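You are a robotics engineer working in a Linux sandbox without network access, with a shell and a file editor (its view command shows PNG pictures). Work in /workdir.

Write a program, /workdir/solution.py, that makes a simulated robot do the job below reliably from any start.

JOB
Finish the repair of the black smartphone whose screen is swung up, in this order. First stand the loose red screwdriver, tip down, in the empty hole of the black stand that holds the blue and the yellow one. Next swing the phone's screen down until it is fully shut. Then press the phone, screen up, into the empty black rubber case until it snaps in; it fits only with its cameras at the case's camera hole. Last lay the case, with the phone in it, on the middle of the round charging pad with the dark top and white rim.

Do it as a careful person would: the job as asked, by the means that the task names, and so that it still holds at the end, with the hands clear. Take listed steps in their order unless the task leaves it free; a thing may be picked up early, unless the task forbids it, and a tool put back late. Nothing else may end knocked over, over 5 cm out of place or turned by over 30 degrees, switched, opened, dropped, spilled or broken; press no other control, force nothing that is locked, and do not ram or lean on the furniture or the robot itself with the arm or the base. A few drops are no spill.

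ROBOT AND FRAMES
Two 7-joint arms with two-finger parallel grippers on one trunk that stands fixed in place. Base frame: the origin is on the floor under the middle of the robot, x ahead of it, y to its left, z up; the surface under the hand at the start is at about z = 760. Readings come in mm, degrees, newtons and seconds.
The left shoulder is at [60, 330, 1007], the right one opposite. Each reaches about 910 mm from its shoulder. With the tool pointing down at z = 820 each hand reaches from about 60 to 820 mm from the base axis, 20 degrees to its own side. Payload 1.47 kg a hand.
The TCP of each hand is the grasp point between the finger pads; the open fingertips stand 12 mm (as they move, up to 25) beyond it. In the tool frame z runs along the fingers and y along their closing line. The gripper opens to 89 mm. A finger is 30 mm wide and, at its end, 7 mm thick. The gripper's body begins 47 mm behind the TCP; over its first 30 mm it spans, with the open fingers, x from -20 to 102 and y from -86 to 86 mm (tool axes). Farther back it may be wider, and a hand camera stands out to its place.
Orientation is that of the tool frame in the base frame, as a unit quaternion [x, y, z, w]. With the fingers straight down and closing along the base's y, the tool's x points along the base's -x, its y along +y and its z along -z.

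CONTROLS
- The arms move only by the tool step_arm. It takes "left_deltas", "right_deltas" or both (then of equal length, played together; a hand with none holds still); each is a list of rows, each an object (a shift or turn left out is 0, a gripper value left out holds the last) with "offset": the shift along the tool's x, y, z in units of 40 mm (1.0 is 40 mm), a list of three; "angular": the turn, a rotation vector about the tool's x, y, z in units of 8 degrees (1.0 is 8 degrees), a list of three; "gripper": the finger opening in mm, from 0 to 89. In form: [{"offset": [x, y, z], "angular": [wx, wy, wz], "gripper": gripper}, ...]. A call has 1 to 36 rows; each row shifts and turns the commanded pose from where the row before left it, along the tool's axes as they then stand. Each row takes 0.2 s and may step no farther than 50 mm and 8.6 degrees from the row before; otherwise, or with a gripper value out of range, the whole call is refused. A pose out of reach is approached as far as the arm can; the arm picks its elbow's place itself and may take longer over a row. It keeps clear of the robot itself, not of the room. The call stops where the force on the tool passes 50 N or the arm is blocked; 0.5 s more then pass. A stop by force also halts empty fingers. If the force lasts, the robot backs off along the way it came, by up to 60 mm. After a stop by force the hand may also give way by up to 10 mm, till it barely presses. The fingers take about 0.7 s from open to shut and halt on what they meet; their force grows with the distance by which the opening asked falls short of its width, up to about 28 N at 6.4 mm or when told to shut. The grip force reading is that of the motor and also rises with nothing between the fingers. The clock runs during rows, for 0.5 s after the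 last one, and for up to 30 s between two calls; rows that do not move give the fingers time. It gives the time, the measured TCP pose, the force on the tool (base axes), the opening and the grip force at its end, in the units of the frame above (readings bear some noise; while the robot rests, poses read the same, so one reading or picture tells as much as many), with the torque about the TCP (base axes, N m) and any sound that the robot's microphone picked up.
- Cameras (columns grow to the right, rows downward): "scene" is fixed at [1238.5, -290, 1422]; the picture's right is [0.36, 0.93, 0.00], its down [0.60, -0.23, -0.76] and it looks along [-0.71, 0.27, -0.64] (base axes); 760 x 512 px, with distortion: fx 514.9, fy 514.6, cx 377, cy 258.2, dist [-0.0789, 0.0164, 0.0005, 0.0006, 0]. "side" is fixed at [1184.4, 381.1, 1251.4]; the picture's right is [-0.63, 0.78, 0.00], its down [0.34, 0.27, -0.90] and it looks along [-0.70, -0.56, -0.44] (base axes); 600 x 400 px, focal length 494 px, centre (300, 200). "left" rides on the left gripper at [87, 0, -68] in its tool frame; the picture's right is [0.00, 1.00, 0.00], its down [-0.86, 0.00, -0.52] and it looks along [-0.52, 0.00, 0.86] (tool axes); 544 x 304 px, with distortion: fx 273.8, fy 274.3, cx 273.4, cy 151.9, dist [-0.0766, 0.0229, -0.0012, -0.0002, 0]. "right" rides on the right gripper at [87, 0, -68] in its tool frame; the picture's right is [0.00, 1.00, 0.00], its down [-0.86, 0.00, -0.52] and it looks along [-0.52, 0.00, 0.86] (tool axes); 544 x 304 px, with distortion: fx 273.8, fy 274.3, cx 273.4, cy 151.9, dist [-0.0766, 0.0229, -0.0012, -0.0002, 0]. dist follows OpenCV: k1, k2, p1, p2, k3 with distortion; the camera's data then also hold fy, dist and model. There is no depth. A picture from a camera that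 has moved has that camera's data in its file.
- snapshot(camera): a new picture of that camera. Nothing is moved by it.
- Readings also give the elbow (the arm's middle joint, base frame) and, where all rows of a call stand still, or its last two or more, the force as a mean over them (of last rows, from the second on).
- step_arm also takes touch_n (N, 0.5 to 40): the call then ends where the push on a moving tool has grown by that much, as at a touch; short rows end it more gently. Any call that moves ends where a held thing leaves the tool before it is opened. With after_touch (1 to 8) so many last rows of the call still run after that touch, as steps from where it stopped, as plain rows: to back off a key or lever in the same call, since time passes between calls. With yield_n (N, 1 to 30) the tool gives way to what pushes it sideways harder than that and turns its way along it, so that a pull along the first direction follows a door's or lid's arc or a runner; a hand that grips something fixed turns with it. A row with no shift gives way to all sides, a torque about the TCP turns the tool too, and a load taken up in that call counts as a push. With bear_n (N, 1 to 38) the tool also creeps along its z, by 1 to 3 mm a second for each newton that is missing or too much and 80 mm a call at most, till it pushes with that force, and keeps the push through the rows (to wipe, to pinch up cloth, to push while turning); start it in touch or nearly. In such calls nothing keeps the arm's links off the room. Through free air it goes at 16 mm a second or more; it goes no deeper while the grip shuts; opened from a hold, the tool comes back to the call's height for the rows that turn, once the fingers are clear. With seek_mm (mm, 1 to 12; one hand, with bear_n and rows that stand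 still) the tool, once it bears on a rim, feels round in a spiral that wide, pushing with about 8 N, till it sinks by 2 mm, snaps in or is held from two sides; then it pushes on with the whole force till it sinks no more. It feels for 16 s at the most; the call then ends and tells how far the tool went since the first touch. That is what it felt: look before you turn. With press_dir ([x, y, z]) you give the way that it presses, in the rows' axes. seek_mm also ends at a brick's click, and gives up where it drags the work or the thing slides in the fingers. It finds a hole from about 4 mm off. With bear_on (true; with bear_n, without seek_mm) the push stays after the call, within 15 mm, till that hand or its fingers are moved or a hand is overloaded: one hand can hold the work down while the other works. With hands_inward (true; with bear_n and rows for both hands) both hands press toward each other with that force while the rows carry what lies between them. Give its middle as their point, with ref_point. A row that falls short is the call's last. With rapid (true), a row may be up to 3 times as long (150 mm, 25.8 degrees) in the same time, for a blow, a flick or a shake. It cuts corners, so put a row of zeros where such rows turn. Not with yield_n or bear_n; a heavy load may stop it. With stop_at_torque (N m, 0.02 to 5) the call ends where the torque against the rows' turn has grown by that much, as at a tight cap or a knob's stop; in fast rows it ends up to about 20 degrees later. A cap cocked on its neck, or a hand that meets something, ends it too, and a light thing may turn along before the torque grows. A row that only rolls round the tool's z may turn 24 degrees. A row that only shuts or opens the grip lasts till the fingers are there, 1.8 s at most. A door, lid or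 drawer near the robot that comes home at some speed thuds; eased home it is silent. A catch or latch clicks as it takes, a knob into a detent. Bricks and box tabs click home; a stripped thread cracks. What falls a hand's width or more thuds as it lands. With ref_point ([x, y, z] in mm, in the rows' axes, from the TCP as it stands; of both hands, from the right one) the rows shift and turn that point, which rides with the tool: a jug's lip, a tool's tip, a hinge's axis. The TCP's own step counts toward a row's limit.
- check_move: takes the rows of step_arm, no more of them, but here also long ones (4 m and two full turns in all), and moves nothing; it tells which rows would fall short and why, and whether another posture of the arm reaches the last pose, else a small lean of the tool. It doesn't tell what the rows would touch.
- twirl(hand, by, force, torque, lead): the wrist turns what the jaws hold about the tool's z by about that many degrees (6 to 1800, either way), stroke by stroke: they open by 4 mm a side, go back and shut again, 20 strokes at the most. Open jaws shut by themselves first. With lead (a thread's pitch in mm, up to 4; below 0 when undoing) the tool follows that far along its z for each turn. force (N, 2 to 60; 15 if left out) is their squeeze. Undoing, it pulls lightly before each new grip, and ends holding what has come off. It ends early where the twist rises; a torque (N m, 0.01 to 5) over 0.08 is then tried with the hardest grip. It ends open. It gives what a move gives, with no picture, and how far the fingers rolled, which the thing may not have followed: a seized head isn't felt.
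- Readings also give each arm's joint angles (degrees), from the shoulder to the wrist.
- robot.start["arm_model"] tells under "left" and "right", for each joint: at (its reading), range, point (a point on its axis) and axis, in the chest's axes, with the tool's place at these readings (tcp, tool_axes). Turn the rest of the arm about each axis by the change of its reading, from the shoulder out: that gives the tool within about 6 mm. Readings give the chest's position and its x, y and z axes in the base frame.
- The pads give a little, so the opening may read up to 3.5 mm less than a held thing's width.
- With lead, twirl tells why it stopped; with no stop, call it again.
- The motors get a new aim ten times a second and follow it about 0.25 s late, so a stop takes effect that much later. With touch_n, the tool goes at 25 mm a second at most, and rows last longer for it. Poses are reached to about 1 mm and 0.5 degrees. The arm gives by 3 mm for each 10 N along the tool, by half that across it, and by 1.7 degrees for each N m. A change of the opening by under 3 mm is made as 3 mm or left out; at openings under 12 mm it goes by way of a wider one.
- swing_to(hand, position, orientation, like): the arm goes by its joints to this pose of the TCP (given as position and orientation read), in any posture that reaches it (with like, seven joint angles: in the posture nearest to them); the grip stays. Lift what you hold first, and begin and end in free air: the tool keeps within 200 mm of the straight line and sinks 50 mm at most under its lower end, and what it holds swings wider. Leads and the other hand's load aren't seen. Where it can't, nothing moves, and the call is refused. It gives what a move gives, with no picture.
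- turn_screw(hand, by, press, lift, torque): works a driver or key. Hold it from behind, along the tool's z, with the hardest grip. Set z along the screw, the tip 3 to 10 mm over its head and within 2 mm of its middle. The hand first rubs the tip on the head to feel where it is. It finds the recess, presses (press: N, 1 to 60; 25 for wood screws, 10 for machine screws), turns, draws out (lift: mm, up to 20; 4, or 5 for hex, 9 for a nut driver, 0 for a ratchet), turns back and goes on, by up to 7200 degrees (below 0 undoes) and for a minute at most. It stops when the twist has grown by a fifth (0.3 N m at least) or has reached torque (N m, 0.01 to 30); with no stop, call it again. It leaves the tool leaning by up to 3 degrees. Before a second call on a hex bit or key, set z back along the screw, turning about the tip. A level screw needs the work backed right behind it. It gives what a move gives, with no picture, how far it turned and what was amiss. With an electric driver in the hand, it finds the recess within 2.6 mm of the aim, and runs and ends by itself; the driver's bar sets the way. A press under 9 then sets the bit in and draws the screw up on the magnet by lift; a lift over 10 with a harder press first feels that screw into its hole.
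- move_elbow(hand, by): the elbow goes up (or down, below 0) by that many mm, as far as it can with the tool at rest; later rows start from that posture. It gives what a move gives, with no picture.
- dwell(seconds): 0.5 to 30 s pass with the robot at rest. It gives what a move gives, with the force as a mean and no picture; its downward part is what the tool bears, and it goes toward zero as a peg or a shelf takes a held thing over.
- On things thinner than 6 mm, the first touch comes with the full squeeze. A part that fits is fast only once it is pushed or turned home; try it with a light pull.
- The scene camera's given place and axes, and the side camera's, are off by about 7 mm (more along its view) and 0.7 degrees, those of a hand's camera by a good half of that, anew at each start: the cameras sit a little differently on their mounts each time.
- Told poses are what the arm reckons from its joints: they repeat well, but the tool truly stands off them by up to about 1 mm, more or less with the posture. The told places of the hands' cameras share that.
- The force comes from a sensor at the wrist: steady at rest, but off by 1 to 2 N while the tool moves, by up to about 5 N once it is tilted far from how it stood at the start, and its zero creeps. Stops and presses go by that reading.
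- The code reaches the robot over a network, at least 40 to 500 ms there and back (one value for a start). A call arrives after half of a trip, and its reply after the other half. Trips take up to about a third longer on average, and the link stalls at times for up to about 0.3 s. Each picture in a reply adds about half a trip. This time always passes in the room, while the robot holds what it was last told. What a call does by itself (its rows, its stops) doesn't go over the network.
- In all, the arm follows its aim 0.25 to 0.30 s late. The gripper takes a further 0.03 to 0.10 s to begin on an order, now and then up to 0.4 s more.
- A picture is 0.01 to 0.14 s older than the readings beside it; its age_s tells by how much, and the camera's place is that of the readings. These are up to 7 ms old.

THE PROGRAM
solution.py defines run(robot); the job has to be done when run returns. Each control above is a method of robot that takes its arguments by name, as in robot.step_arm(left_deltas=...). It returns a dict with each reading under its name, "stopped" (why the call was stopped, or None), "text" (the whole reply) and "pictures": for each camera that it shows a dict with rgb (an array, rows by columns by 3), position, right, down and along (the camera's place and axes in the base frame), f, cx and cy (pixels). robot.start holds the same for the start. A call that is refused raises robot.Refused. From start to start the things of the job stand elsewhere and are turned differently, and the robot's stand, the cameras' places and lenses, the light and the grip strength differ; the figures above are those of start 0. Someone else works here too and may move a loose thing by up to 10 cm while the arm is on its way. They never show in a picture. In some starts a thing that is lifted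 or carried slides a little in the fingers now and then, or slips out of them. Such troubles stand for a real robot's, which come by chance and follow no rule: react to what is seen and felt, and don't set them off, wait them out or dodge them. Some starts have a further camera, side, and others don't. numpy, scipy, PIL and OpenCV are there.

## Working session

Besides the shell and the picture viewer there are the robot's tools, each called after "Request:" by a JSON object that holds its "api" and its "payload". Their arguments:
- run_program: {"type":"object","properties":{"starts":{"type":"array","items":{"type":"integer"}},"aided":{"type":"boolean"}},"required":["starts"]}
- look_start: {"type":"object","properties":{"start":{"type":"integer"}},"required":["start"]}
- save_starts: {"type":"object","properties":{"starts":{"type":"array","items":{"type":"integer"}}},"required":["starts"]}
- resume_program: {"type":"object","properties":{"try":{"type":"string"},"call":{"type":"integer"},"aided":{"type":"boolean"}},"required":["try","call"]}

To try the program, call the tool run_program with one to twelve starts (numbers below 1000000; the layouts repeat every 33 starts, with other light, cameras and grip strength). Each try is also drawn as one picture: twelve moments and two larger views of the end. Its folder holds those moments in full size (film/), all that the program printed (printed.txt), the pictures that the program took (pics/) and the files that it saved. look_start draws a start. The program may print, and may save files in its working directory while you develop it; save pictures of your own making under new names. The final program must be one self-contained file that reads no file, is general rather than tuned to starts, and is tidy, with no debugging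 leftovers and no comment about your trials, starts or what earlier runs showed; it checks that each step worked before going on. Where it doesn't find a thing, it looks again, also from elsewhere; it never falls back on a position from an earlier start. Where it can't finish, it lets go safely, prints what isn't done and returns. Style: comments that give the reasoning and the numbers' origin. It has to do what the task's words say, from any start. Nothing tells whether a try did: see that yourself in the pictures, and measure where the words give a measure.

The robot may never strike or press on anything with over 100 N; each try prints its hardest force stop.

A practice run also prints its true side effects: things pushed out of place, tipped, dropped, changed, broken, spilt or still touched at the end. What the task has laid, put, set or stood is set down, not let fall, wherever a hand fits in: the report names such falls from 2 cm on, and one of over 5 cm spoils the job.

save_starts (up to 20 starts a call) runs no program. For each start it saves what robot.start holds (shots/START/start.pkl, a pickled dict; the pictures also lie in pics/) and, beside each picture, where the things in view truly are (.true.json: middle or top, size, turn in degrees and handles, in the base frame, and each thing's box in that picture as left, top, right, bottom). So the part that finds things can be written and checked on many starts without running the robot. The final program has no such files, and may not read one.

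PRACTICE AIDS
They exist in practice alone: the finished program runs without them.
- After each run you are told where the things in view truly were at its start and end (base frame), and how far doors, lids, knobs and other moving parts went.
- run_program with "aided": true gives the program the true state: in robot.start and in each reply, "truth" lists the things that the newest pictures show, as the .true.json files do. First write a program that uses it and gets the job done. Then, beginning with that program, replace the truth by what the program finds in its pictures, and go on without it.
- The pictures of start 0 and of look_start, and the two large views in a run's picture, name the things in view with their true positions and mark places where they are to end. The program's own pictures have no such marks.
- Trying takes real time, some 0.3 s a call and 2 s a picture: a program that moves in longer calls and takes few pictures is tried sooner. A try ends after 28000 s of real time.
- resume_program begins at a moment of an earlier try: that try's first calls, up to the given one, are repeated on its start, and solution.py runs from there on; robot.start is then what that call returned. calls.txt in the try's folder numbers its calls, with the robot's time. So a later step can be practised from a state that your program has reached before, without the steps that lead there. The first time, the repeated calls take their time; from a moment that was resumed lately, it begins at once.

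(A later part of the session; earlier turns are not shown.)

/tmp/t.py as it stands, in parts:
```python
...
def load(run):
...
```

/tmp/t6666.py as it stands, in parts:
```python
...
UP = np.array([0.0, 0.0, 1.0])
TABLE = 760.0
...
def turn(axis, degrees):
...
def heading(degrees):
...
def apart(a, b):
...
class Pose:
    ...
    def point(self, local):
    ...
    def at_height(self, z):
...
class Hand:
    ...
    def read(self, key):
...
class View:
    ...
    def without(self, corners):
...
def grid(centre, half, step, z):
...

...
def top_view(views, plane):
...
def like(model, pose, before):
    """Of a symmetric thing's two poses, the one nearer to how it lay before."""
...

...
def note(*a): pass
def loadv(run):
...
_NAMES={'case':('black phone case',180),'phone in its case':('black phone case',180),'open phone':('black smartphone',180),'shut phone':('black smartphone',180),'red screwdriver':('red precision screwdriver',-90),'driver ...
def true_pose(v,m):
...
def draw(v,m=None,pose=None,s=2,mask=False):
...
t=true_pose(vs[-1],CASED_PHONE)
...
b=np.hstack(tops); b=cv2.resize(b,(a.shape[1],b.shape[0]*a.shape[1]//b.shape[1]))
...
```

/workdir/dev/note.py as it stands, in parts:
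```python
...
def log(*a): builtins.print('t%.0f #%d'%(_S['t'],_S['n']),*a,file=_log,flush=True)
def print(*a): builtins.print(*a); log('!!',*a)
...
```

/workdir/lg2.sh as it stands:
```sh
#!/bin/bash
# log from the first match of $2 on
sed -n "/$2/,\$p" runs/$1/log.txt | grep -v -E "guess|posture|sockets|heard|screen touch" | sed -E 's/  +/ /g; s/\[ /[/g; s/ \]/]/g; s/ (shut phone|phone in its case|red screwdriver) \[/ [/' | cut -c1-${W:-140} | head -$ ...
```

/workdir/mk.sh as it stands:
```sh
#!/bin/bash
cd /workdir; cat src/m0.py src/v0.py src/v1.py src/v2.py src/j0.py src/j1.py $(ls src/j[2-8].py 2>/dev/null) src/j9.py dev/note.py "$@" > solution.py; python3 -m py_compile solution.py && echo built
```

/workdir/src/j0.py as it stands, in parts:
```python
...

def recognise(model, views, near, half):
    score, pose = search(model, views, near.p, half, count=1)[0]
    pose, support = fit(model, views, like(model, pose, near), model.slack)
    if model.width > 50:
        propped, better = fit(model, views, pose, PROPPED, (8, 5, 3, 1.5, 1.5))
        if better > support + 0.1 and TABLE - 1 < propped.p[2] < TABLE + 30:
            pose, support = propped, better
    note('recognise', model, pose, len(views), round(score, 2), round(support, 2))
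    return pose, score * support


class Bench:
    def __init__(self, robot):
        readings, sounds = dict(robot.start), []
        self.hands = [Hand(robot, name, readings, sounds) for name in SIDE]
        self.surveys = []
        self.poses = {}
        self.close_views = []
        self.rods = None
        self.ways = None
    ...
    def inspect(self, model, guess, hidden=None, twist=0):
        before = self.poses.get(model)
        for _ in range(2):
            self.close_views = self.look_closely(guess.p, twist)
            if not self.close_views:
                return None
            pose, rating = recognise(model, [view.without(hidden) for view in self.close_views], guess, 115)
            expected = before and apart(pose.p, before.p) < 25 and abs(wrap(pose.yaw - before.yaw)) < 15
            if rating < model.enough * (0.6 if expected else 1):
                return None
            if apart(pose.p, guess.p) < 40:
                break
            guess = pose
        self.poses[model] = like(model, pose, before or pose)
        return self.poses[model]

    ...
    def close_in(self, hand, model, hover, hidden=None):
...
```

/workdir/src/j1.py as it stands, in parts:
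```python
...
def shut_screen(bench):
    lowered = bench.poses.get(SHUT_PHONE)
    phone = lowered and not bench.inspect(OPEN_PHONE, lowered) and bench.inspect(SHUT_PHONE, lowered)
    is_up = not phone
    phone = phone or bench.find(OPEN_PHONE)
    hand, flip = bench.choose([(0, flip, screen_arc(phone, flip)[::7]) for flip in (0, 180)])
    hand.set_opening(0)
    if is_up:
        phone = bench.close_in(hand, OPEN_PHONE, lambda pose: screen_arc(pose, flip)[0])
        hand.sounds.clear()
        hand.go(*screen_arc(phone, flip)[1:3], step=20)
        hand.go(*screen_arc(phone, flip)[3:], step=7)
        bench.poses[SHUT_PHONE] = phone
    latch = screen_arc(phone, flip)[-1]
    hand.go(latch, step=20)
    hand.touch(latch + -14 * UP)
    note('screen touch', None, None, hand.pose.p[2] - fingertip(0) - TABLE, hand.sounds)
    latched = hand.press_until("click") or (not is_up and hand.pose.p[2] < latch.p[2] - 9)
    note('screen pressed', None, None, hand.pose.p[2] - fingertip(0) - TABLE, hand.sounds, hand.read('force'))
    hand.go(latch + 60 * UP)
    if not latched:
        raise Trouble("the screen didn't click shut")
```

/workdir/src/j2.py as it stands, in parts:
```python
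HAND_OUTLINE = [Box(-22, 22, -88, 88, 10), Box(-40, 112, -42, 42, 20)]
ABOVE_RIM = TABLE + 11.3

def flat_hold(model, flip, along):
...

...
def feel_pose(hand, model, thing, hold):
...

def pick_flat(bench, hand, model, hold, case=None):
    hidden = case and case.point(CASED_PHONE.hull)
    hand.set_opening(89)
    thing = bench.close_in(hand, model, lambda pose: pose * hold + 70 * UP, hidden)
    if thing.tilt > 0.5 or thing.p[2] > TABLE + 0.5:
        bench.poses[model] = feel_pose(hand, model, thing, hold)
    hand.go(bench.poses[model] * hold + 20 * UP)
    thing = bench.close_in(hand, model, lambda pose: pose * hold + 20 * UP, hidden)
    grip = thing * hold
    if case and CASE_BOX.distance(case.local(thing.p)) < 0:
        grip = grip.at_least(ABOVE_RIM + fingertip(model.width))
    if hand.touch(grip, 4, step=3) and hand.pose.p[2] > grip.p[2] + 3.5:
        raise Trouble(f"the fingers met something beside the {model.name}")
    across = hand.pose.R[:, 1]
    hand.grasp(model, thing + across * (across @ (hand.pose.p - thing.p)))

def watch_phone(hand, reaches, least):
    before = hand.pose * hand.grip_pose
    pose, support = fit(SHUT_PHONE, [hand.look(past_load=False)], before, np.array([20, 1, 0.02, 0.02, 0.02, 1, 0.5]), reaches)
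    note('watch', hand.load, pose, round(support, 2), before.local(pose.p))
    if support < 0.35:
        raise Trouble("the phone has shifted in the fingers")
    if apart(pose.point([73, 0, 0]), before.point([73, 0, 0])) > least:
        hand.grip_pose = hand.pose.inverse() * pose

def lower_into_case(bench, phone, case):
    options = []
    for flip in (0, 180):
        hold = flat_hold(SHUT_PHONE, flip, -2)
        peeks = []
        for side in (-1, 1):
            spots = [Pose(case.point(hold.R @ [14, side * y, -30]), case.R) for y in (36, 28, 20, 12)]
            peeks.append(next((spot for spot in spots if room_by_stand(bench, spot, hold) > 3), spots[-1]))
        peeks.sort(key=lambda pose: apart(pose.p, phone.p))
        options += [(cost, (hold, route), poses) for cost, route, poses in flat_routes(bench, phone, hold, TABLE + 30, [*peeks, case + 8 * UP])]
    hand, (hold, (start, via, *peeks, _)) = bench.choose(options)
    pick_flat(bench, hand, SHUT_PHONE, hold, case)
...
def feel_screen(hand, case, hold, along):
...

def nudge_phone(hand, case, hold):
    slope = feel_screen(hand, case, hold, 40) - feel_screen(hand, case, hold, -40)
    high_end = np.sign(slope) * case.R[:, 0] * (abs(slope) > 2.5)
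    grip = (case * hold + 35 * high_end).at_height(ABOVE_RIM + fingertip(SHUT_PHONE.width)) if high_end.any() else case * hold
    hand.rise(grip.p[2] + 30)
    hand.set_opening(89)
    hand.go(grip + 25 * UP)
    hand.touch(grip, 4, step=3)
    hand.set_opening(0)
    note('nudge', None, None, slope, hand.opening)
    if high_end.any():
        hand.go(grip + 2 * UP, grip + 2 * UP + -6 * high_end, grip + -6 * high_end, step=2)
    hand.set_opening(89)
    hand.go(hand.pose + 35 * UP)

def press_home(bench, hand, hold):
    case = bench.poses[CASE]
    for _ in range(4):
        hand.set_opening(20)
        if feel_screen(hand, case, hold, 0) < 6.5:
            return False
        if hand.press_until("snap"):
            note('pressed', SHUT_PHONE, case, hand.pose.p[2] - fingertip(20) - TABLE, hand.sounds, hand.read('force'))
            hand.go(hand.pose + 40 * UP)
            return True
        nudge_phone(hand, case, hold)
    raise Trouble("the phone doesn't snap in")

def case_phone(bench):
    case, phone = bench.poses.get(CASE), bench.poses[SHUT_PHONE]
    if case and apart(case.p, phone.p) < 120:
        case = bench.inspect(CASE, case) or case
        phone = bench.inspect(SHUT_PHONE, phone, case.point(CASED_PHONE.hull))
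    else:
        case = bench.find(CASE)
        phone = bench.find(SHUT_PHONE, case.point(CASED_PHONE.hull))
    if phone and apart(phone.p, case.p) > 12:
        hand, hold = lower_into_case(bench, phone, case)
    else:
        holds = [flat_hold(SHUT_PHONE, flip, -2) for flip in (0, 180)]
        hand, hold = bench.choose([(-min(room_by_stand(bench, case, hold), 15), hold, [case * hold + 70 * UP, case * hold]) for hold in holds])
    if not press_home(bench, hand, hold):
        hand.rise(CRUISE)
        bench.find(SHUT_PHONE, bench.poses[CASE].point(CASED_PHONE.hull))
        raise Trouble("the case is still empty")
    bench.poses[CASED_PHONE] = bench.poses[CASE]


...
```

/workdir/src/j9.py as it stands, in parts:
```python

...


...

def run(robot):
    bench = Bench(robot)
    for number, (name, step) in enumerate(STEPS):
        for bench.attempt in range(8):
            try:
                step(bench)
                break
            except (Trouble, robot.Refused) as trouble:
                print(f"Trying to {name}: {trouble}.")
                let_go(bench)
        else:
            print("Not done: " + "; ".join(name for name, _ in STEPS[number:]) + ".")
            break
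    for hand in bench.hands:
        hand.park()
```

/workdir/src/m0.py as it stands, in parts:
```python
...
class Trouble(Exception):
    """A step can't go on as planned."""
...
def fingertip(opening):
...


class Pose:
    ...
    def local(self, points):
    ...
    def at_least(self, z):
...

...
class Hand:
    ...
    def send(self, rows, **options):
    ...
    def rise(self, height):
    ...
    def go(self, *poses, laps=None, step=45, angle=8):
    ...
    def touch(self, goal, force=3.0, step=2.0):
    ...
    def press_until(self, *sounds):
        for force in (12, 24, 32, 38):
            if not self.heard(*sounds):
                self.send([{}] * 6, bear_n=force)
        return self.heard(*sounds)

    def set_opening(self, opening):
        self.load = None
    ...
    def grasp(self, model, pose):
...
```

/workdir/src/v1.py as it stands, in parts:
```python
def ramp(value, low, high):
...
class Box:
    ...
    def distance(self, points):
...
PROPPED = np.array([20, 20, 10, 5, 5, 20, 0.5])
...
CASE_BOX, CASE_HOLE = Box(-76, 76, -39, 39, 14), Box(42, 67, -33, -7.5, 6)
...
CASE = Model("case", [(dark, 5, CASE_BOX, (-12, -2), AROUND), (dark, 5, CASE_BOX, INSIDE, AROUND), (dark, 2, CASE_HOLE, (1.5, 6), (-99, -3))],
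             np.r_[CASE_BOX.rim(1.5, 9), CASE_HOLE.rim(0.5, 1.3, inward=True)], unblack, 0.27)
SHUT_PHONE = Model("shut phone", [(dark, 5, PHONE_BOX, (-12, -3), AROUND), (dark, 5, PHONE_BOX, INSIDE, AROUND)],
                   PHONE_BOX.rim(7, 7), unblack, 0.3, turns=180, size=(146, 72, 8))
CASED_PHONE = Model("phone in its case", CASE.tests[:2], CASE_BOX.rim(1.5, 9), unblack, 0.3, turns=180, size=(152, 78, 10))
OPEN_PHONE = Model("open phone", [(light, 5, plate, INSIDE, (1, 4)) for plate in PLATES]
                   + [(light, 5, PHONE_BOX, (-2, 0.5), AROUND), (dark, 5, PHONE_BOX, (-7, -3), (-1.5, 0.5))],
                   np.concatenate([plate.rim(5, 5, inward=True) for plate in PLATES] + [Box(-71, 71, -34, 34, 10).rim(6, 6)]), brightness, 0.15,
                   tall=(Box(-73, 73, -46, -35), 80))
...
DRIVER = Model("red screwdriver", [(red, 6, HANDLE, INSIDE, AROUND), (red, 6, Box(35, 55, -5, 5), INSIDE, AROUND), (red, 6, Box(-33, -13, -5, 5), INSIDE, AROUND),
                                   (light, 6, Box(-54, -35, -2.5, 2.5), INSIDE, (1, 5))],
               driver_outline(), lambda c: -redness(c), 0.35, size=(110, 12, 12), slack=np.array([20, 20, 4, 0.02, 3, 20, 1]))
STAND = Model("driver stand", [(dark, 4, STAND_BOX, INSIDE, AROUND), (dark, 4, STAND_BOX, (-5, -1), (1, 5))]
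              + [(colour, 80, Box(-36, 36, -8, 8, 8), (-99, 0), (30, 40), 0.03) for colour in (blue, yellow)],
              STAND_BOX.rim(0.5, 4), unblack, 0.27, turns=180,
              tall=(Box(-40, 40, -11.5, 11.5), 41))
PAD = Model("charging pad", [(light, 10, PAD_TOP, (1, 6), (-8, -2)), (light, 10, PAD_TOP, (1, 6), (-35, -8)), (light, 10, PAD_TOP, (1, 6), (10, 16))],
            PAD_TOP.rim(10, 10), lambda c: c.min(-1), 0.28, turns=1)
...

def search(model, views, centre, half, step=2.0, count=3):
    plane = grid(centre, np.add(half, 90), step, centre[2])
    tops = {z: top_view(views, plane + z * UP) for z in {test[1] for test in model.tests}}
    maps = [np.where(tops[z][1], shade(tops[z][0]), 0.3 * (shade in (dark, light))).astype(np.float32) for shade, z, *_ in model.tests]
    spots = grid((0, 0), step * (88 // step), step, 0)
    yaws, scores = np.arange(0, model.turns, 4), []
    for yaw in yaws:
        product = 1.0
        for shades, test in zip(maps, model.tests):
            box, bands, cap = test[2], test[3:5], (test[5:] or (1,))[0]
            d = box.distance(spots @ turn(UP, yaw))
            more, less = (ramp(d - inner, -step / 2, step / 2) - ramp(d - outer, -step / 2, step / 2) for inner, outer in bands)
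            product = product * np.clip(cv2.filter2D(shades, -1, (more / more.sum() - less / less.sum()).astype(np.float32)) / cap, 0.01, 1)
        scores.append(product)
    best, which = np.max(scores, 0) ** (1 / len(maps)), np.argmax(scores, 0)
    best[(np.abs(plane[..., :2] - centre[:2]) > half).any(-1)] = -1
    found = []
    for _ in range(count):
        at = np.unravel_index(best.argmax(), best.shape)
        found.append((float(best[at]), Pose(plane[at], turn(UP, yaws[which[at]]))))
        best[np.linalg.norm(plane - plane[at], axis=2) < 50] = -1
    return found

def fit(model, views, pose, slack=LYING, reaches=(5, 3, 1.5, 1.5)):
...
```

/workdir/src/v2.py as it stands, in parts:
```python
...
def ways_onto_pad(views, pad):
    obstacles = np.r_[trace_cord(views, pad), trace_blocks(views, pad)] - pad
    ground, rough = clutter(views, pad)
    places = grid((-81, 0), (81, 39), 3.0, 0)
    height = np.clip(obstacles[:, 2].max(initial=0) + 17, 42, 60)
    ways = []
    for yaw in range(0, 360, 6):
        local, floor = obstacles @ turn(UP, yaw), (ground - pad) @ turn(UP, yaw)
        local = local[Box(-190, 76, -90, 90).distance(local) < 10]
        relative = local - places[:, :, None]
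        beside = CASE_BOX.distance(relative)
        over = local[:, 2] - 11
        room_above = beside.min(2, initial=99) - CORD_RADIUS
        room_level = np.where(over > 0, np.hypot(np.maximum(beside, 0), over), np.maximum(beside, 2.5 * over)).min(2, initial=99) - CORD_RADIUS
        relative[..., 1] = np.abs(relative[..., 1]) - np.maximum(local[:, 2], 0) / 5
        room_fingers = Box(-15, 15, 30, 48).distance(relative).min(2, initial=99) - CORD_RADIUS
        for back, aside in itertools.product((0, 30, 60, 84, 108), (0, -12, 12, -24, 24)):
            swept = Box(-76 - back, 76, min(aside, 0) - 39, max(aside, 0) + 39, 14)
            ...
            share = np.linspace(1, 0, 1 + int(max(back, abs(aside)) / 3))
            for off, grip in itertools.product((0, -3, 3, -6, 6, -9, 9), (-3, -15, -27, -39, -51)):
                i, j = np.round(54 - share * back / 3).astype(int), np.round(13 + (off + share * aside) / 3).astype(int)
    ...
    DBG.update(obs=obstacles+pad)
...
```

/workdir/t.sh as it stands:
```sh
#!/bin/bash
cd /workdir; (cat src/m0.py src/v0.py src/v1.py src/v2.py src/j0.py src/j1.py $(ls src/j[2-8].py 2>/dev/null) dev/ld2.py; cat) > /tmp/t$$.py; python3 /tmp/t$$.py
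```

View /workdir/v/a.png

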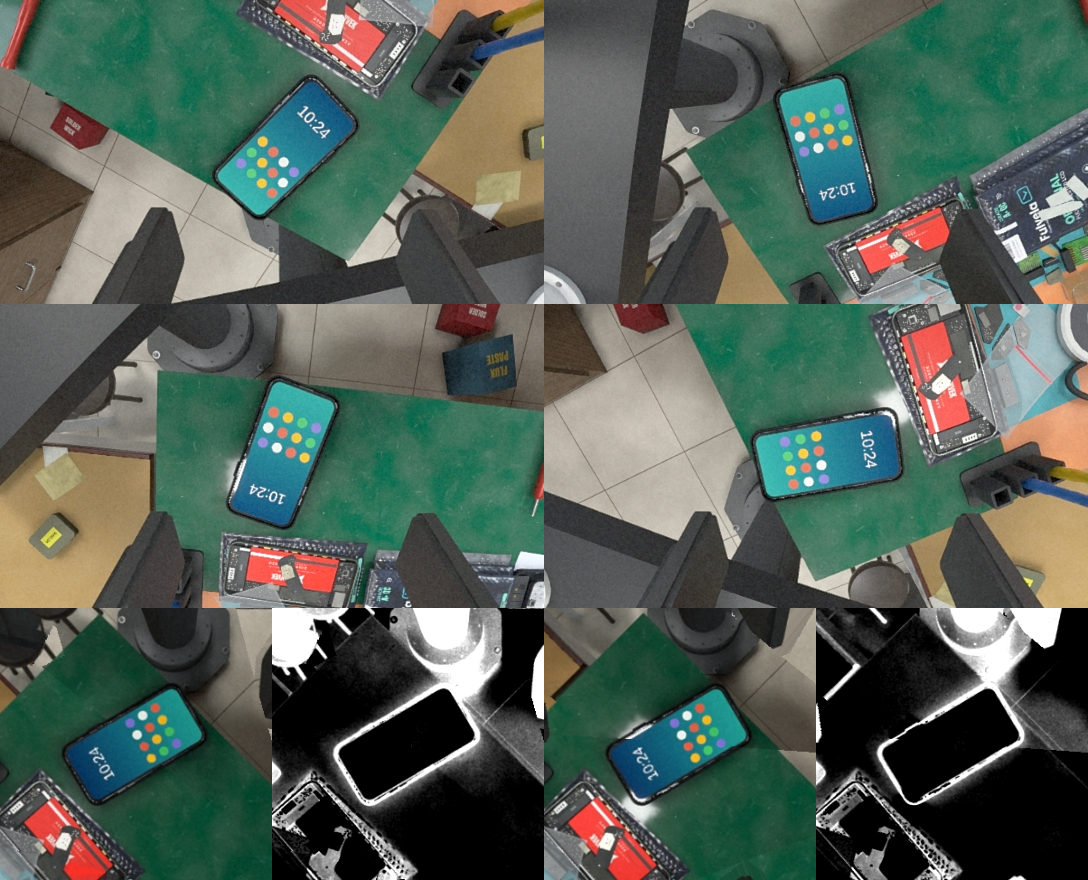

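```bash
cd /workdir && python3 - <<'EOF'
import glob,json,numpy as np
n=0
for f in sorted(glob.glob('shots/*/**/*.true.json',recursive=True)):
    d=json.load(open(f)); d=d if isinstance(d,list) else d.get('things',d)
    T={t['name']:t for t in d}
    for key,par in (('phone power key','black smartphone'),('case side button','black phone case')):
        if key in T and par in T and n<10:
            a=np.radians(T[par]['yaw']+180); v=np.array(T[key]['centre'])-T[par]['centre']
            print(key,round(v[0]*np.cos(a)+v[1]*np.sin(a),1),round(-v[0]*np.sin(a)+v[1]*np.cos(a),1),v[2],T[key].get('size')); n+=1
EOF
grep -B3 -A1 "heard click" runs/031_start5/log.txt | cut -c1-150 | tail -14; grep -E "^(8[5-9]|9[0-9]|10[0-2]) " runs/031_start5/calls.txt | tr '\n' ';'
```

```text
case side button 27.8 -38.8 0.0 None
case side button 27.8 -38.8 0.0 None
case side button 27.8 -38.8 0.0 None
case side button 27.8 -38.8 0.0 None
case side button 28.0 -39.1 0.0 None
case side button 28.0 -39.1 0.0 None
case side button 28.0 -39.1 0.0 None
case side button 28.0 -39.1 0.0 None
case side button 27.7 -38.3 0.0 None
case side button 27.7 -38.3 0.0 None
t48 #27 recognise open phone [507.6  81.9 760. ] yaw 37.2 ERR [ 0.6 -0.1  0. ] 0.2 tilt 0/0 2 0.5 0.82
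t48 #27 choose  left 2.7
t56 #32 close_in open phone [507.1  81.8 760. ] yaw 37.0 ERR [ 0.1 -0.2  0. ] -0.0 tilt 0/-0 0.8
t67 #36    heard click
t67 #36 screen touch  8.8 ['click']
--
t138 #81 close_in shut phone [439.1   0.1 760. ] yaw -44.9 ERR [ 9.1 -7.9 -8. ] -0.9 tilt 7/0 0.62
t139 #83 close_in shut phone [438.8   0.6 760. ] yaw -45.0 ERR [ 8.8 -7.4 -8. ] -1.0 tilt 7/0 0.67
t140 #85 close_in shut phone [439.6   1.2 760. ] yaw -45.0 ERR [ 9.6 -6.8 -8. ] -1.0 tilt 7/0 0.6
t144 #87    heard click
t144 #88 watch shut phone [441.2   2.5 760. ] yaw -44.6 ERR [10.2 -7.5 -8. ] -0.6 tilt 7/0 0.41 [0.2 2.1 0. ]
t147 #90    heard click
t148 #93 peek case [376.1 -10.5 760. ] yaw -59.5 ERR [ 0.1  0.5 -2. ] 0.5 tilt 0/0 1.0 [-2.2  0.2  0. ] -0.02
85 140.2 s snapshot;86 142.2 s step_arm;87 143.8 s step_arm;88 143.8 s snapshot;89 145.3 s step_arm;90 146.7 s step_arm;91 146.8 s snapshot;92 148.2 s step_arm;93 148.3 s snapshot;94 148.4 s snapshot;95 150.1 s step_arm;96 150.9 s step_arm;97 151.7 s step_arm;98 152.5 s step_arm;99 153.2 s step_arm;100 155.1 s step_arm;101 156.1 s step_arm;102 157.2 s step_arm;
```

```bash
cd /workdir && cat > dev/x_set.py <<'EOF'
import re
def truth_pose(v,m):
    n,dy=_NAMES[m.name]; t=v.d['truth'][n]; p=true_pose(v,m); return p,t.get('tilt') or 0
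def drop_set(pattern):
    """first close look at a dropped thing"""
    out=[]
    for r in sorted(glob.glob(pattern)):
        V=loadv(r); L=open(r+'/log.txt').read().split('\n')
        for i,l in enumerate(L):
            m=re.search(r'!! .*: the (.*) slipped',l)
            if not m: continue
            M={x.name:x for x in (SHUT_PHONE,CASED_PHONE,DRIVER)}[m[1]]
            for l2 in L[i:]:
                k=re.match(r't\d+ #(\d+) recognise '+M.name,l2)
                if k:
                    ns=[x for x in sorted(V) if x<=int(k[1])][-2:]; vs=[V[x] for x in ns]
                    case=true_pose(vs[-1],CASE) if M is SHUT_PHONE else None
                    out.append((r[5:],M,vs,case)); break
    return out
EOF
python3 - <<'EOF'
s=open('/workdir/src/v1.py').read()
a=s.index('def search'); b=s.index('def fit')
s=s[:a]+'''def search(model, views, centre, half, step=2.0, count=3, yaws=None):
    plane = grid(centre, np.add(half, 90), step, centre[2])
    tops = {z: top_view(views, plane + z * UP) for z in {test[1] for test in model.tests}}
    maps = [np.dstack([shade(tops[z][0]) * tops[z][1], tops[z][1]]).astype(np.float32) for shade, z, *_ in model.tests]
    spots = grid((0, 0), step * (88 // step), step, 0)
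    yaws, scores = np.arange(0, model.turns, 4) if yaws is None else yaws, []
    for yaw in yaws:
        product = 1.0
        for shades, test in zip(maps, model.tests):
            box, bands, cap = test[2], test[3:5], (test[5:] or (1,))[0]
            d = box.distance(spots @ turn(UP, yaw))
            masks = (ramp(d - inner, -step / 2, step / 2) - ramp(d - outer, -step / 2, step / 2) for inner, outer in bands)
            more, less = (cv2.filter2D(shades, -1, (mask / mask.sum()).astype(np.float32)) for mask in masks)
            contrast = more[..., 0] / np.maximum(more[..., 1], 1e-3) - less[..., 0] / np.maximum(less[..., 1], 1e-3)
            product = product * np.clip(contrast * ramp(np.minimum(more[..., 1], less[..., 1]), 0, VIS) / cap, 0.01, 1)
        scores.append(product)
    best, which = np.max(scores, 0) ** (1 / len(maps)), np.argmax(scores, 0)
    best[(np.abs(plane[..., :2] - centre[:2]) > half).any(-1)] = -1
    found = []
    for _ in range(count):
        at = np.unravel_index(best.argmax(), best.shape)
        found.append((float(best[at]), Pose(plane[at], turn(UP, yaws[which[at]]))))
        best[np.linalg.norm(plane - plane[at], axis=2) < np.min(half) / 4] = -1
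    return found
VIS=0.4

'''+s[b:]
open('/workdir/src/v1.py','w').write(s)
EOF
./t.sh <<'EOF'
import time
exec(open('dev/x_set.py').read())
S=drop_set('runs/031_*')+drop_set('runs/028_*')
rng=np.random.default_rng(0)
for r,m,vs,case in S:
    if m is DRIVER: continue
    t,tilt=truth_pose(vs[-1],m); near=Pose(t.p+25*heading(rng.uniform(0,360)),turn(UP,t.yaw+rng.uniform(-8,8))).at_height(TABLE)
    views=[v.without(case and case.point(CASED_PHONE.hull)) for v in vs]
    t0=time.time(); out=[]
    C=search(m,views,near.p,115,count=2)+search(m,views,near.p+8*UP,45,count=2,yaws=near.yaw+np.arange(-28,29,4))
    for sc,p in C:
        p=like(m,p,near)
        a,sa=fit(m,views,p.at_height(TABLE)); b,sb=fit(m,views,p.at_height(TABLE+7),PROPPED,(8,5,3,1.5,1.5))
        out.append('%.2f e%3.0f L%.2f e%3.0f P%.2f e%3.0f z%2.0f'%(sc,apart(p.p,t.p),sa,apart(a.p,t.p),sb,apart(b.p,t.p),b.p[2]-TABLE))
    print(r[3:],m.name[:4],'off',case and round(apart(case.p,t.p)),'z',t.p[2]-TABLE,'tilt',tilt,'%.1fs'%(time.time()-t0)); print('    ',' | '.join(out))
EOF
```

```text
_start11 shut off 53 z 10.0 tilt 0 1.7s
     0.87 e  1 L0.82 e  2 P0.96 e  1 z10 | 0.51 e 47 L0.52 e 39 P0.54 e 36 z 7 | 0.88 e  1 L0.83 e  2 P0.96 e  1 z10 | 0.64 e 11 L0.86 e  4 P0.96 e  1 z 9
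_start11 phon off None z 7.0 tilt 7 1.7s
     0.78 e  2 L0.89 e  1 P0.94 e  1 z 3 | 0.50 e 29 L0.57 e 27 P0.57 e 26 z 3 | 0.80 e  4 L0.88 e  1 P0.94 e  1 z 3 | 0.62 e 11 L0.61 e  6 P0.83 e  1 z 2
_start12 shut off 56 z 8.0 tilt 10 1.7s
     0.62 e  1 L0.77 e  3 P0.92 e  3 z 8 | 0.52 e 40 L0.29 e 37 P0.44 e 51 z-9 | 0.63 e  2 L0.76 e  3 P0.93 e  3 z 8 | 0.55 e 17 L0.53 e 19 P0.65 e 19 z 6
_start12 phon off None z 6.0 tilt 5 1.7s
     0.68 e  1 L0.82 e  2 P0.97 e  2 z 5 | 0.40 e 35 L0.51 e 37 P0.59 e 38 z 2 | 0.71 e  1 L0.83 e  2 P0.98 e  2 z 5 | 0.50 e 11 L0.45 e  6 P0.86 e  1 z 8
_start14 shut off 25 z 10.0 tilt 0 1.7s
     0.55 e  5 L0.42 e  2 P0.92 e  2 z 9 | 0.41 e179 L0.19 e177 P0.25 e179 z 4 | 0.55 e  5 L0.53 e  1 P0.94 e  2 z 9 | 0.50 e 15 L0.33 e 14 P0.57 e 11 z 5
_start14 phon off None z 12.0 tilt 6 1.6s
     0.61 e  1 L0.64 e  2 P0.92 e  0 z10 | 0.37 e 29 L0.28 e 27 P0.40 e 33 z19 | 0.67 e  2 L0.65 e  2 P0.92 e  0 z10 | 0.55 e 14 L0.44 e 12 P0.43 e 11 z 9
_start4 shut off 36 z 10.0 tilt 0 1.7s
     0.42 e 22 L0.58 e 24 P0.52 e 29 z10 | 0.35 e 63 L0.24 e 60 P0.23 e 57 z 3 | 0.42 e 22 L0.57 e 23 P0.52 e 28 z11 | 0.35 e  3 L0.80 e  2 P0.96 e  2 z 9
_start5 shut off 57 z 8.0 tilt 7 1.7s
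     0.70 e  7 L0.58 e 13 P0.75 e  7 z17 | 0.62 e 42 L0.35 e 50 P0.24 e 48 z-2 | 0.75 e  4 L0.58 e  2 P0.83 e  5 z19 | 0.61 e  7 L0.58 e  3 P0.87 e  1 z 9
_start6 shut off 24 z 10.0 tilt 0 1.7s
     0.60 e  6 L0.45 e  3 P0.97 e  1 z10 | 0.43 e 28 L0.30 e 27 P0.34 e 26 z 3 | 0.61 e  6 L0.47 e  4 P0.96 e  1 z10 | 0.51 e 15 L0.34 e 14 P0.63 e 10 z 6
_start8 shut off 1 z 2.0 tilt 0 1.7s
     0.33 e131 L0.18 e132 P0.18 e136 z-10 | 0.28 e111 L0.16 e111 P0.12 e109 z 8 | 0.24 e 61 L0.20 e 62 P0.20 e 64 z-6 | 0.21 e 49 L0.19 e 56 P0.20 e 63 z-8
_start8 phon off None z 7.0 tilt 5 1.6s
     0.70 e  1 L0.85 e  2 P0.95 e  2 z 3 | 0.42 e 30 L0.54 e 28 P0.60 e 25 z 4 | 0.72 e  1 L0.86 e  2 P0.95 e  2 z 3 | 0.53 e 12 L0.62 e  8 P0.95 e  2 z 3
_start9 shut off 36 z 10.0 tilt 0 1.7s
     0.74 e  1 L0.59 e  1 P0.84 e  2 z 7 | 0.50 e 31 L0.34 e 29 P0.52 e 23 z10 | 0.75 e  1 L0.55 e  1 P0.85 e  2 z 7 | 0.58 e 23 L0.40 e 19 P0.68 e 14 z 9
_start9 phon off None z 0.0 tilt 0 1.7s
     0.89 e  2 L0.98 e  1 P0.97 e  1 z-1 | 0.54 e 28 L0.54 e 24 P0.52 e 26 z-1 | 0.88 e  2 L0.98 e  1 P0.97 e  1 z-1 | 0.63 e 11 L0.67 e  6 P0.67 e  5 z-1
_start9 phon off None z 9.0 tilt 6 1.7s
     0.51 e  4 L0.73 e  1 P0.93 e  1 z 7 | 0.35 e 28 L0.46 e 27 P0.50 e 28 z 2 | 0.54 e  2 L0.74 e  1 P0.93 e  1 z 7 | 0.39 e 12 L0.37 e  7 P0.93 e  2 z 7
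_start9 phon off None z 11.0 tilt 1 1.7s
     0.63 e  3 L0.60 e  2 P0.89 e  1 z 9 | 0.36 e 27 L0.40 e 19 P0.54 e 17 z 8 | 0.70 e  3 L0.59 e  2 P0.89 e  1 z 9 | 0.48 e  9 L0.44 e  4 P0.89 e  1 z 9
_start9 phon off None z 10.0 tilt 1 1.7s
     0.79 e  2 L0.69 e  2 P0.97 e  1 z 8 | 0.46 e 28 L0.33 e 25 P0.59 e 19 z 7 | 0.83 e  2 L0.70 e  2 P0.97 e  1 z 8 | 0.55 e 10 L0.42 e  9 P0.97 e  1 z 8
_start6 shut off 77 z 8.0 tilt 13 1.7s
     0.77 e  2 L0.79 e  2 P0.97 e  1 z 5 | 0.57 e 32 L0.45 e 32 P0.53 e 31 z 4 | 0.78 e  2 L0.80 e  2 P0.97 e  1 z 5 | 0.62 e 12 L0.64 e  6 P0.89 e  3 z 4
_start7 shut off 231 z 0.0 tilt 0 1.7s
     0.94 e  1 L0.97 e  0 P0.99 e  0 z 3 | 0.57 e 30 L0.57 e 21 P0.60 e 15 z 2 | 0.95 e  1 L0.98 e  0 P0.99 e  0 z 3 | 0.69 e 12 L0.70 e  9 P0.99 e  0 z 3
_start7 shut off 230 z 0.0 tilt 0 1.7s
     0.95 e  1 L0.96 e  0 P1.00 e  0 z 3 | 0.57 e 30 L0.58 e 20 P0.61 e 14 z 2 | 0.95 e  1 L0.97 e  0 P1.00 e  0 z 3 | 0.69 e 11 L0.71 e  8 P1.00 e  0 z 3
_start7 phon off None z 10.0 tilt 9 1.7s
     0.54 e  1 L0.73 e  2 P0.91 e  2 z 9 | 0.38 e 46 L0.46 e 46 P0.52 e 47 z-3 | 0.56 e  2 L0.72 e  2 P0.91 e  2 z 9 | 0.42 e 13 L0.44 e 10 P0.67 e  8 z 8
```

```bash
cd /workdir && W=170 N=22 ./lg2.sh 031_start11 "DROP phone"; grep -h -E "felt|slipped|DROP phone" runs/031_start{8,9,12,14}/log.txt | sed -E 's/  +/ /g; s/\[ /[/g; s/ \]/]/g' | grep -v shut| cut -c1-170; ./t.sh <<'EOF'
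exec(open('dev/x_set.py').read())
S=[s for s in drop_set('runs/031_*')+drop_set('runs/028_*') if s[1] is CASED_PHONE]
ims=[]
for r,m,vs,case in S:
    t=true_pose(vs[-1],m); top,seen=top_view(vs,grid(t.p,130,0.8,TABLE+8)); im=np.clip(255*(top[...,::-1]/255)**0.7,0,255).astype(np.uint8).copy(); cv2.putText(im,r,(3,14),0,0.5,(0,255,255)); ims.append(im)
while len(ims)%5: ims.append(ims[0]*0)
cv2.imwrite('v/a.png',np.vstack([np.hstack(ims[i:i+5]) for i in range(0,len(ims),5)]))
EOF
```

```text
t220 #150 DROP phone in its case 239.92921448110238 [-161.8 174.3 33.2]
t223 #152 !! Trying to lay the case on the charging pad: the phone in its case slipped out of the fingers.
t232 #159 recognise [481. -10. 760.] yaw 15.6 ERR [1. 1. -9.] -0.4 tilt 7/0 2 0.78 0.87
t232 #159 choose right 4.91
t237 #162 way [1.6, 48.0, -3.0, 0.0, 0.0, 0.0, 46.0] 0 right bottle 87.43 56.19
t238 #164 close_in [480.8 -10.8 760.] yaw 16.4 ERR [0.8 0.2 -9.] 0.4 tilt 7/0 0.7
t239 #166 close_in [481. -10.8 760.] yaw 16.9 ERR [1. 0.2 -9.] 0.9 tilt 7/0 0.62
t242 #167 !! Trying to lay the case on the charging pad: the fingers met something beside the phone in its case.
t249 #172 recognise [481.1 -9.9 760.] yaw 15.6 ERR [1.1 1.1 -9.] -0.4 tilt 7/0 2 0.75 0.86
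t249 #172 choose right 5.03
t254 #175 way [1.5, 324.0, -3.0, 0.0, 0.0, 0.0, 46.0] 0 right bottle 53.13 30.75
t255 #177 close_in [481.1 -10.8 760.] yaw 16.4 ERR [1.1 0.2 -9.] 0.4 tilt 7/0 0.69
t256 #179 close_in [480.1 -11. 760.] yaw 17.0 ERR [0.1 0. -9.] 1.0 tilt 7/0 0.64
t258 #180 !! Trying to lay the case on the charging pad: the fingers met something beside the phone in its case.
t266 #185 recognise [481.3 -10.1 760.] yaw 15.7 ERR [1.3 0.9 -9.] -0.3 tilt 7/0 2 0.75 0.87
t266 #185 choose right 5.03
t271 #188 way [1.5, 324.0, -3.0, 0.0, 0.0, 0.0, 46.0] 0 right bottle 53.13 30.75
t272 #190 close_in [481.1 -10.7 760.] yaw 16.4 ERR [1.1 0.3 -9.] 0.4 tilt 7/0 0.7
t273 #192 close_in [480.5 -11.3 760.] yaw 17.0 ERR [0.5 -0.3 -9.] 1.0 tilt 7/0 0.58
t275 #193 !! Trying to lay the case on the charging pad: the fingers met something beside the phone in its case.
t282 #198 recognise [481.2 -9.9 760.] yaw 15.7 ERR [1.2 1.1 -9.] -0.3 tilt 7/0 2 0.77 0.88
t282 #198 choose right 5.12
t214 #132 DROP phone in its case 256.1485552078234 [-206.3 151. 31.9]
t217 #134 !! Trying to lay the case on the charging pad: the phone in its case slipped out of the fingers.
t230 #151 !! Trying to lay the case on the charging pad: the phone in its case slipped out of the fingers.
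t261 #170 !! Trying to lay the case on the charging pad: the phone in its case slipped out of the fingers.
t295 #191 felt phone in its case [486.8 -15.9 769.] yaw -30.4 ERR [-0.4 -1.7 -2.] -0.4 tilt 6/6 tilt 5.96 seen 766.93 5.45
t304 #197 !! Trying to lay the case on the charging pad: the phone in its case slipped out of the fingers.
t336 #218 felt phone in its case [600.4 -81.4 771.7] yaw -9.9 ERR [-1.6 -0.5 -1.3] 0.1 tilt 1/-0 tilt 1.12 seen 769.36 0.95
t344 #226 DROP phone in its case 18.354035967302963 [-2.9 13.3 32.5]
t347 #228 !! Trying to lay the case on the charging pad: the phone in its case slipped out of the fingers.
t379 #249 felt phone in its case [637.5 -164.3 770.2] yaw -4.5 ERR [-2.4 -1.4 -1.8] 0.5 tilt 1/-1 tilt 0.95 seen 767.64 1.08
t246 #152 DROP phone in its case 266.4445085612056 [-191.8 183.3 31.4]
t249 #154 !! Trying to lay the case on the charging pad: the phone in its case slipped out of the fingers.
t289 #176 felt phone in its case [450.6 -0.3 766.9] yaw -47.1 ERR [0.5 0.8 -1.1] -0.1 tilt 5/5 tilt 4.74 seen 764.96 4.74
t383 #234 DROP phone in its case 106.5881505123714 [-49.5 94.4 30.5]
t386 #236 !! Trying to lay the case on the charging pad: the phone in its case slipped out of the fingers.
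t417 #257 felt phone in its case [592. -86.4 771.6] yaw -146.8 ERR [-1.9 0.4 -2.4] 0.2 tilt 6/-2 tilt 4.13 seen 769.99 5.54
```

View /workdir/v/a.png

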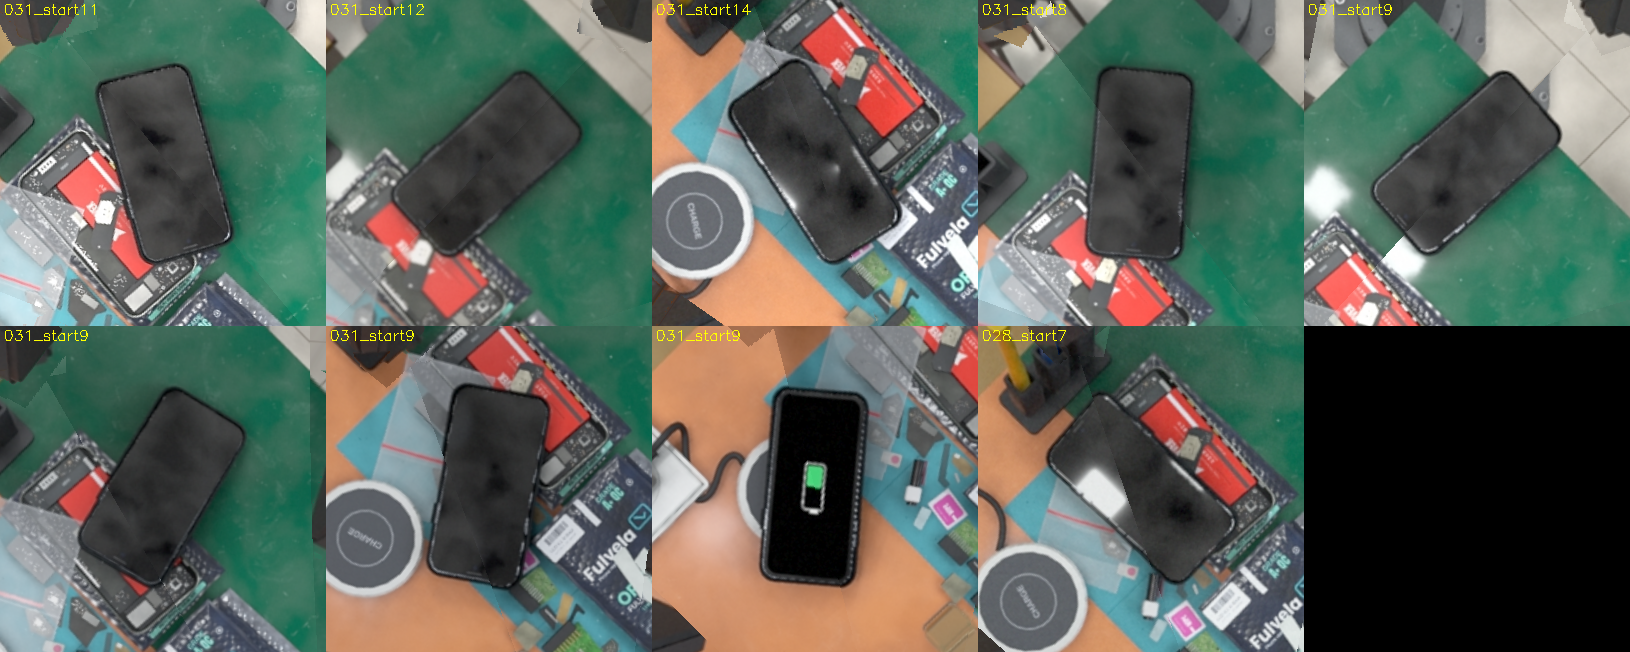

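```bash
cd /workdir && python3 - <<'EOF'
def sub(f,a,b,n=1):
    s=open(f).read(); assert s.count(a)>=1,(f,a); open(f,'w').write(s.replace(a,b) if n==0 else s.replace(a,b,n))
def between(f,a,b,new):
    s=open(f).read(); i=s.index(a); j=s.index(b,i); open(f,'w').write(s[:i]+new+s[j:])
sub('src/v1.py','0, VIS)','0, 0.4)'); sub('src/v1.py','VIS=0.4\n','')
sub('src/v1.py',"< np.min(half) / 4] = -1","< np.min(half) / 4] = -1")
between('src/j0.py','def recognise','class Bench','''def recognise(model, views, near):
    flat = model.width > 50
    starts = search(model, views, near.p, 115, count=2)
    if flat:
        starts += search(model, views, near.p + 6 * UP, 45, yaws=near.yaw + np.arange(-28, 29, 4))
    results = []
    for score, start in starts:
        start = like(model, start, near)
        pose, support = fit(model, views, start.at_height(near.p[2]), model.slack)
        if flat:
            propped, better = fit(model, views, start.at_height(TABLE + 7), PROPPED, (8, 5, 3, 1.5, 1.5))
            if better > support + 0.04 and TABLE - 5 < propped.p[2] < TABLE + 30:
                pose, support = propped, better
        results.append((score * support ** 2, pose, score, support))
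    rating, pose, score, support = max(results, key=lambda entry: entry[0])
    note('recognise', model, pose, len(views), round(score, 2), round(support, 2))
    return pose, rating


''')
sub('src/j0.py',"self.close_views], guess, 115)","self.close_views], guess)")
sub('src/m0.py',"""                self.send([{}] * 6, bear_n=force)
""","""                self.send([{}] * 6, bear_n=force)
        note('pressed', None, None, self.pose.p[2] - fingertip(self.opening) - TABLE, self.sounds, self.read('force'))
        self.rise(self.pose.p[2] + 30)
""")
between('src/j1.py',"    latched = hand.press_until","    if not latched",'''    lies_flat = not is_up and hand.pose.p[2] < latch.p[2] - 8
    latched = hand.press_until("click") or lies_flat
''')
between('src/j2.py','def pick_flat','def watch_phone','''def pick_flat(bench, hand, model, hold, case=None):
    hidden = case and case.point(CASED_PHONE.hull)
    hand.set_opening(89)
    thing = bench.close_in(hand, model, lambda pose: pose * hold + 70 * UP, hidden)
    if bench.attempt or thing.tilt > 0.5:
        bench.poses[model] = feel_pose(hand, model, thing, hold)
    hand.go(bench.poses[model] * hold + 20 * UP)
    thing = bench.close_in(hand, model, lambda pose: pose * hold + 20 * UP, hidden)
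    on_case = case and CASE_BOX.distance(case.local(thing.p)) < 0
    for along in (hold.p[0], -30, -52):
        grip = (thing * Pose([along, *hold.p[1:]], hold.R)).at_least(ABOVE_RIM if on_case else 0)
        hand.go(grip + 20 * UP)
        hand.touch(grip, 4, step=3)
        if hand.pose.p[2] < grip.p[2] + 3.5:
            across = hand.pose.R[:, 1]
            return hand.grasp(model, thing + across * (across @ (hand.pose.p - thing.p)))
        hand.go(grip + 20 * UP)
    raise Trouble(f"the fingers met something beside the {model.name}")

''')
sub('src/j2.py',"ABOVE_RIM = TABLE + 11.3","ABOVE_RIM = TABLE + 10.3 + fingertip(SHUT_PHONE.width)")
sub('src/j2.py',"flat_hold(SHUT_PHONE, flip, -2)","flat_hold(SHUT_PHONE, flip, -8)",0)
between('src/j2.py','def nudge_phone','def case_phone','''def nudge_phone(hand, case, hold):
    ends = [feel_screen(hand, case, hold, along) for along in (40, -40)]
    hand.rise(hand.pose.p[2] + 30)
    if min(ends) < 6.5:
        raise Trouble("the phone lies askew on the case")
    downhill = np.sign(ends[1] - ends[0]) * case.R[:, 0] * (np.ptp(ends) > 2.5)
    grip = (case * hold).at_least(ABOVE_RIM if downhill.any() else 0)
    hand.set_opening(89)
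    hand.go(grip + 25 * UP)
    hand.touch(grip, 4, step=3)
    hand.set_opening(0)
    note('nudge', None, None, ends, hand.opening)
    if downhill.any():
        hand.go(grip + 2 * UP, grip + 2 * UP + 6 * downhill, grip + 6 * downhill, step=2)
    hand.set_opening(89)
    hand.rise(hand.pose.p[2] + 35)

def press_home(bench, hand, hold):
    case = bench.poses[CASE]
    for _ in range(3):
        hand.set_opening(20)
        if feel_screen(hand, case, hold, 0) < 6.5:
            return False
        if hand.press_until("snap"):
            return True
        nudge_phone(hand, case, hold)
    raise Trouble("the phone doesn't snap in")

''')
between('src/j2.py','    if case and apart(case.p, phone.p) < 120','    else:','''    if case and apart(case.p, phone.p) < 120:
        phone = bench.inspect(SHUT_PHONE, phone, case.point(CASED_PHONE.hull))
        views = [view.without(phone and phone.point(SHUT_PHONE.hull)) for view in bench.close_views]
        seen, support = fit(CASED_PHONE, views, case, reaches=(10, 6, 3, 1.5))
        note('refit', CASE, seen, support)
        case = bench.poses[CASE] = seen if support > 0.6 else case
''')
sub('src/j2.py',"apart(phone.p, case.p) > 12:","apart(phone.p, case.p) > 8:")
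sub('src/v2.py',"(-3, -15, -27, -39, -51)","(-9, -18, -27, -39, -51)")
sub('src/j9.py','range(8)','range(10)')
EOF
./t.sh <<'EOF'
import re
R=collections.defaultdict(list)
M={m.name:m for m in (CASE,SHUT_PHONE,CASED_PHONE,OPEN_PHONE,DRIVER,STAND,PAD)}
for run in sorted(glob.glob('runs/031_*')+glob.glob('runs/028_*')+glob.glob('runs/025_*')):
    V=loadv(run); ns=sorted(V); cnt=collections.Counter()
    for l in open(run+'/log.txt'):
        m=re.match(r't\d+ #(\d+) recognise (.*?) \[(.*?)\] yaw (\S+) ERR \[(.*?)\]',l)
        if not m: continue
        mod=M[m[2]]; e=np.array(m[5].split(),float); p=np.array(m[3].split(),float); good=np.hypot(*e[:2])<8
        cnt[mod,good]+=1
        if cnt[mod,good]>(2 if good else 4): continue
        vs=[V[x] for x in ns if x<=int(m[1])][-2:]
        hid=true_pose(vs[-1],CASE).point(CASED_PHONE.hull) if mod is SHUT_PHONE else None
        pose,r=recognise(mod,[v.without(hid) for v in vs],Pose([*p[:2],TABLE],turn(UP,float(m[4]))))
        R[mod.name,apart(pose.p,p-e)<8].append((round(r,2),run[6:8]+'_'+run.split('start')[1]+'#'+m[1]))
for k in sorted(R): print(k,len(R[k]),sorted(R[k],reverse=not k[1])[:6])
EOF
```

```text
('case', False) 15 [(0.14, '31_4#75'), (0.14, '31_4#108'), (0.13, '31_6#199'), (0.12, '31_14#115'), (0.11, '31_14#137'), (0.09, '31_8#94')]
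('case', True) 27 [(0.14, '31_6#177'), (0.26, '31_5#70'), (0.31, '31_12#68'), (0.33, '31_4#210'), (0.33, '31_4#45'), (0.33, '31_9#70')]
('charging pad', True) 13 [(0.5, '25_20#111'), (0.55, '31_11#126'), (0.56, '25_3#232'), (0.61, '25_10#113'), (0.61, '28_2#127'), (0.66, '31_14#213')]
('driver stand', True) 28 [(0.29, '25_3#22'), (0.35, '25_3#46'), (0.49, '31_11#22'), (0.52, '28_0#54'), (0.55, '28_4#55'), (0.6, '28_6#54')]
('open phone', False) 4 [(0.04, '25_3#133'), (0.02, '25_3#137'), (0.01, '25_3#159'), (0.01, '25_3#129')]
('open phone', True) 18 [(0.17, '28_5#87'), (0.19, '25_1#82'), (0.25, '25_3#181'), (0.26, '31_12#27'), (0.26, '31_8#27'), (0.27, '28_6#60')]
('phone in its case', False) 4 [(0.14, '31_5#194'), (0.11, '31_5#198'), (0.09, '31_5#167'), (0.04, '31_5#163')]
('phone in its case', True) 21 [(0.46, '28_7#297'), (0.57, '31_14#243'), (0.62, '28_0#139'), (0.65, '31_14#223'), (0.67, '25_1#148'), (0.67, '28_7#279')]
('red screwdriver', True) 14 [(0.66, '28_6#27'), (0.67, '25_3#26'), (0.67, '28_7#46'), (0.68, '25_20#27'), (0.69, '28_0#27'), (0.71, '28_7#27')]
('shut phone', False) 10 [(0.46, '31_8#98'), (0.24, '28_7#252'), (0.18, '31_4#79'), (0.05, '31_4#148'), (0.04, '31_6#139'), (0.03, '31_6#216')]
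('shut phone', True) 31 [(0.29, '31_4#112'), (0.37, '31_14#141'), (0.39, '31_14#78'), (0.48, '31_5#76'), (0.51, '31_14#119'), (0.55, '31_12#72')]
```

```bash
cd /workdir && ./t.sh <<'EOF'
ims=[]
for run,n,near in (('031_start8',98,Pose([423,-145,760],turn(UP,-45))),('028_start7',252,Pose([427,-220,760],turn(UP,-45)))):
    V=loadv('runs/'+run); vs=[V[x] for x in sorted(V) if x<=n][-2:]
    hid=true_pose(vs[-1],CASE).point(CASED_PHONE.hull); vs=[v.without(hid) for v in vs]
    pose,r=recognise(SHUT_PHONE,vs,near); print(pose.p,pose.yaw,pose.tilt,r)
    ims.append(np.hstack([cv2.resize(draw(v,SHUT_PHONE,pose,2,True),None,fx=.7,fy=.7,interpolation=cv2.INTER_AREA) for v in vs]))
cv2.imwrite('v/a.png',np.vstack(ims))
EOF
```

```text
[ 470.  -193.8  756.8] -45.07200124563513 5.64437498746526 0.47731288029367996
[ 469.3 -262.6  763.3] -45.28334500200126 7.096871120315916 0.2717161601437594
```

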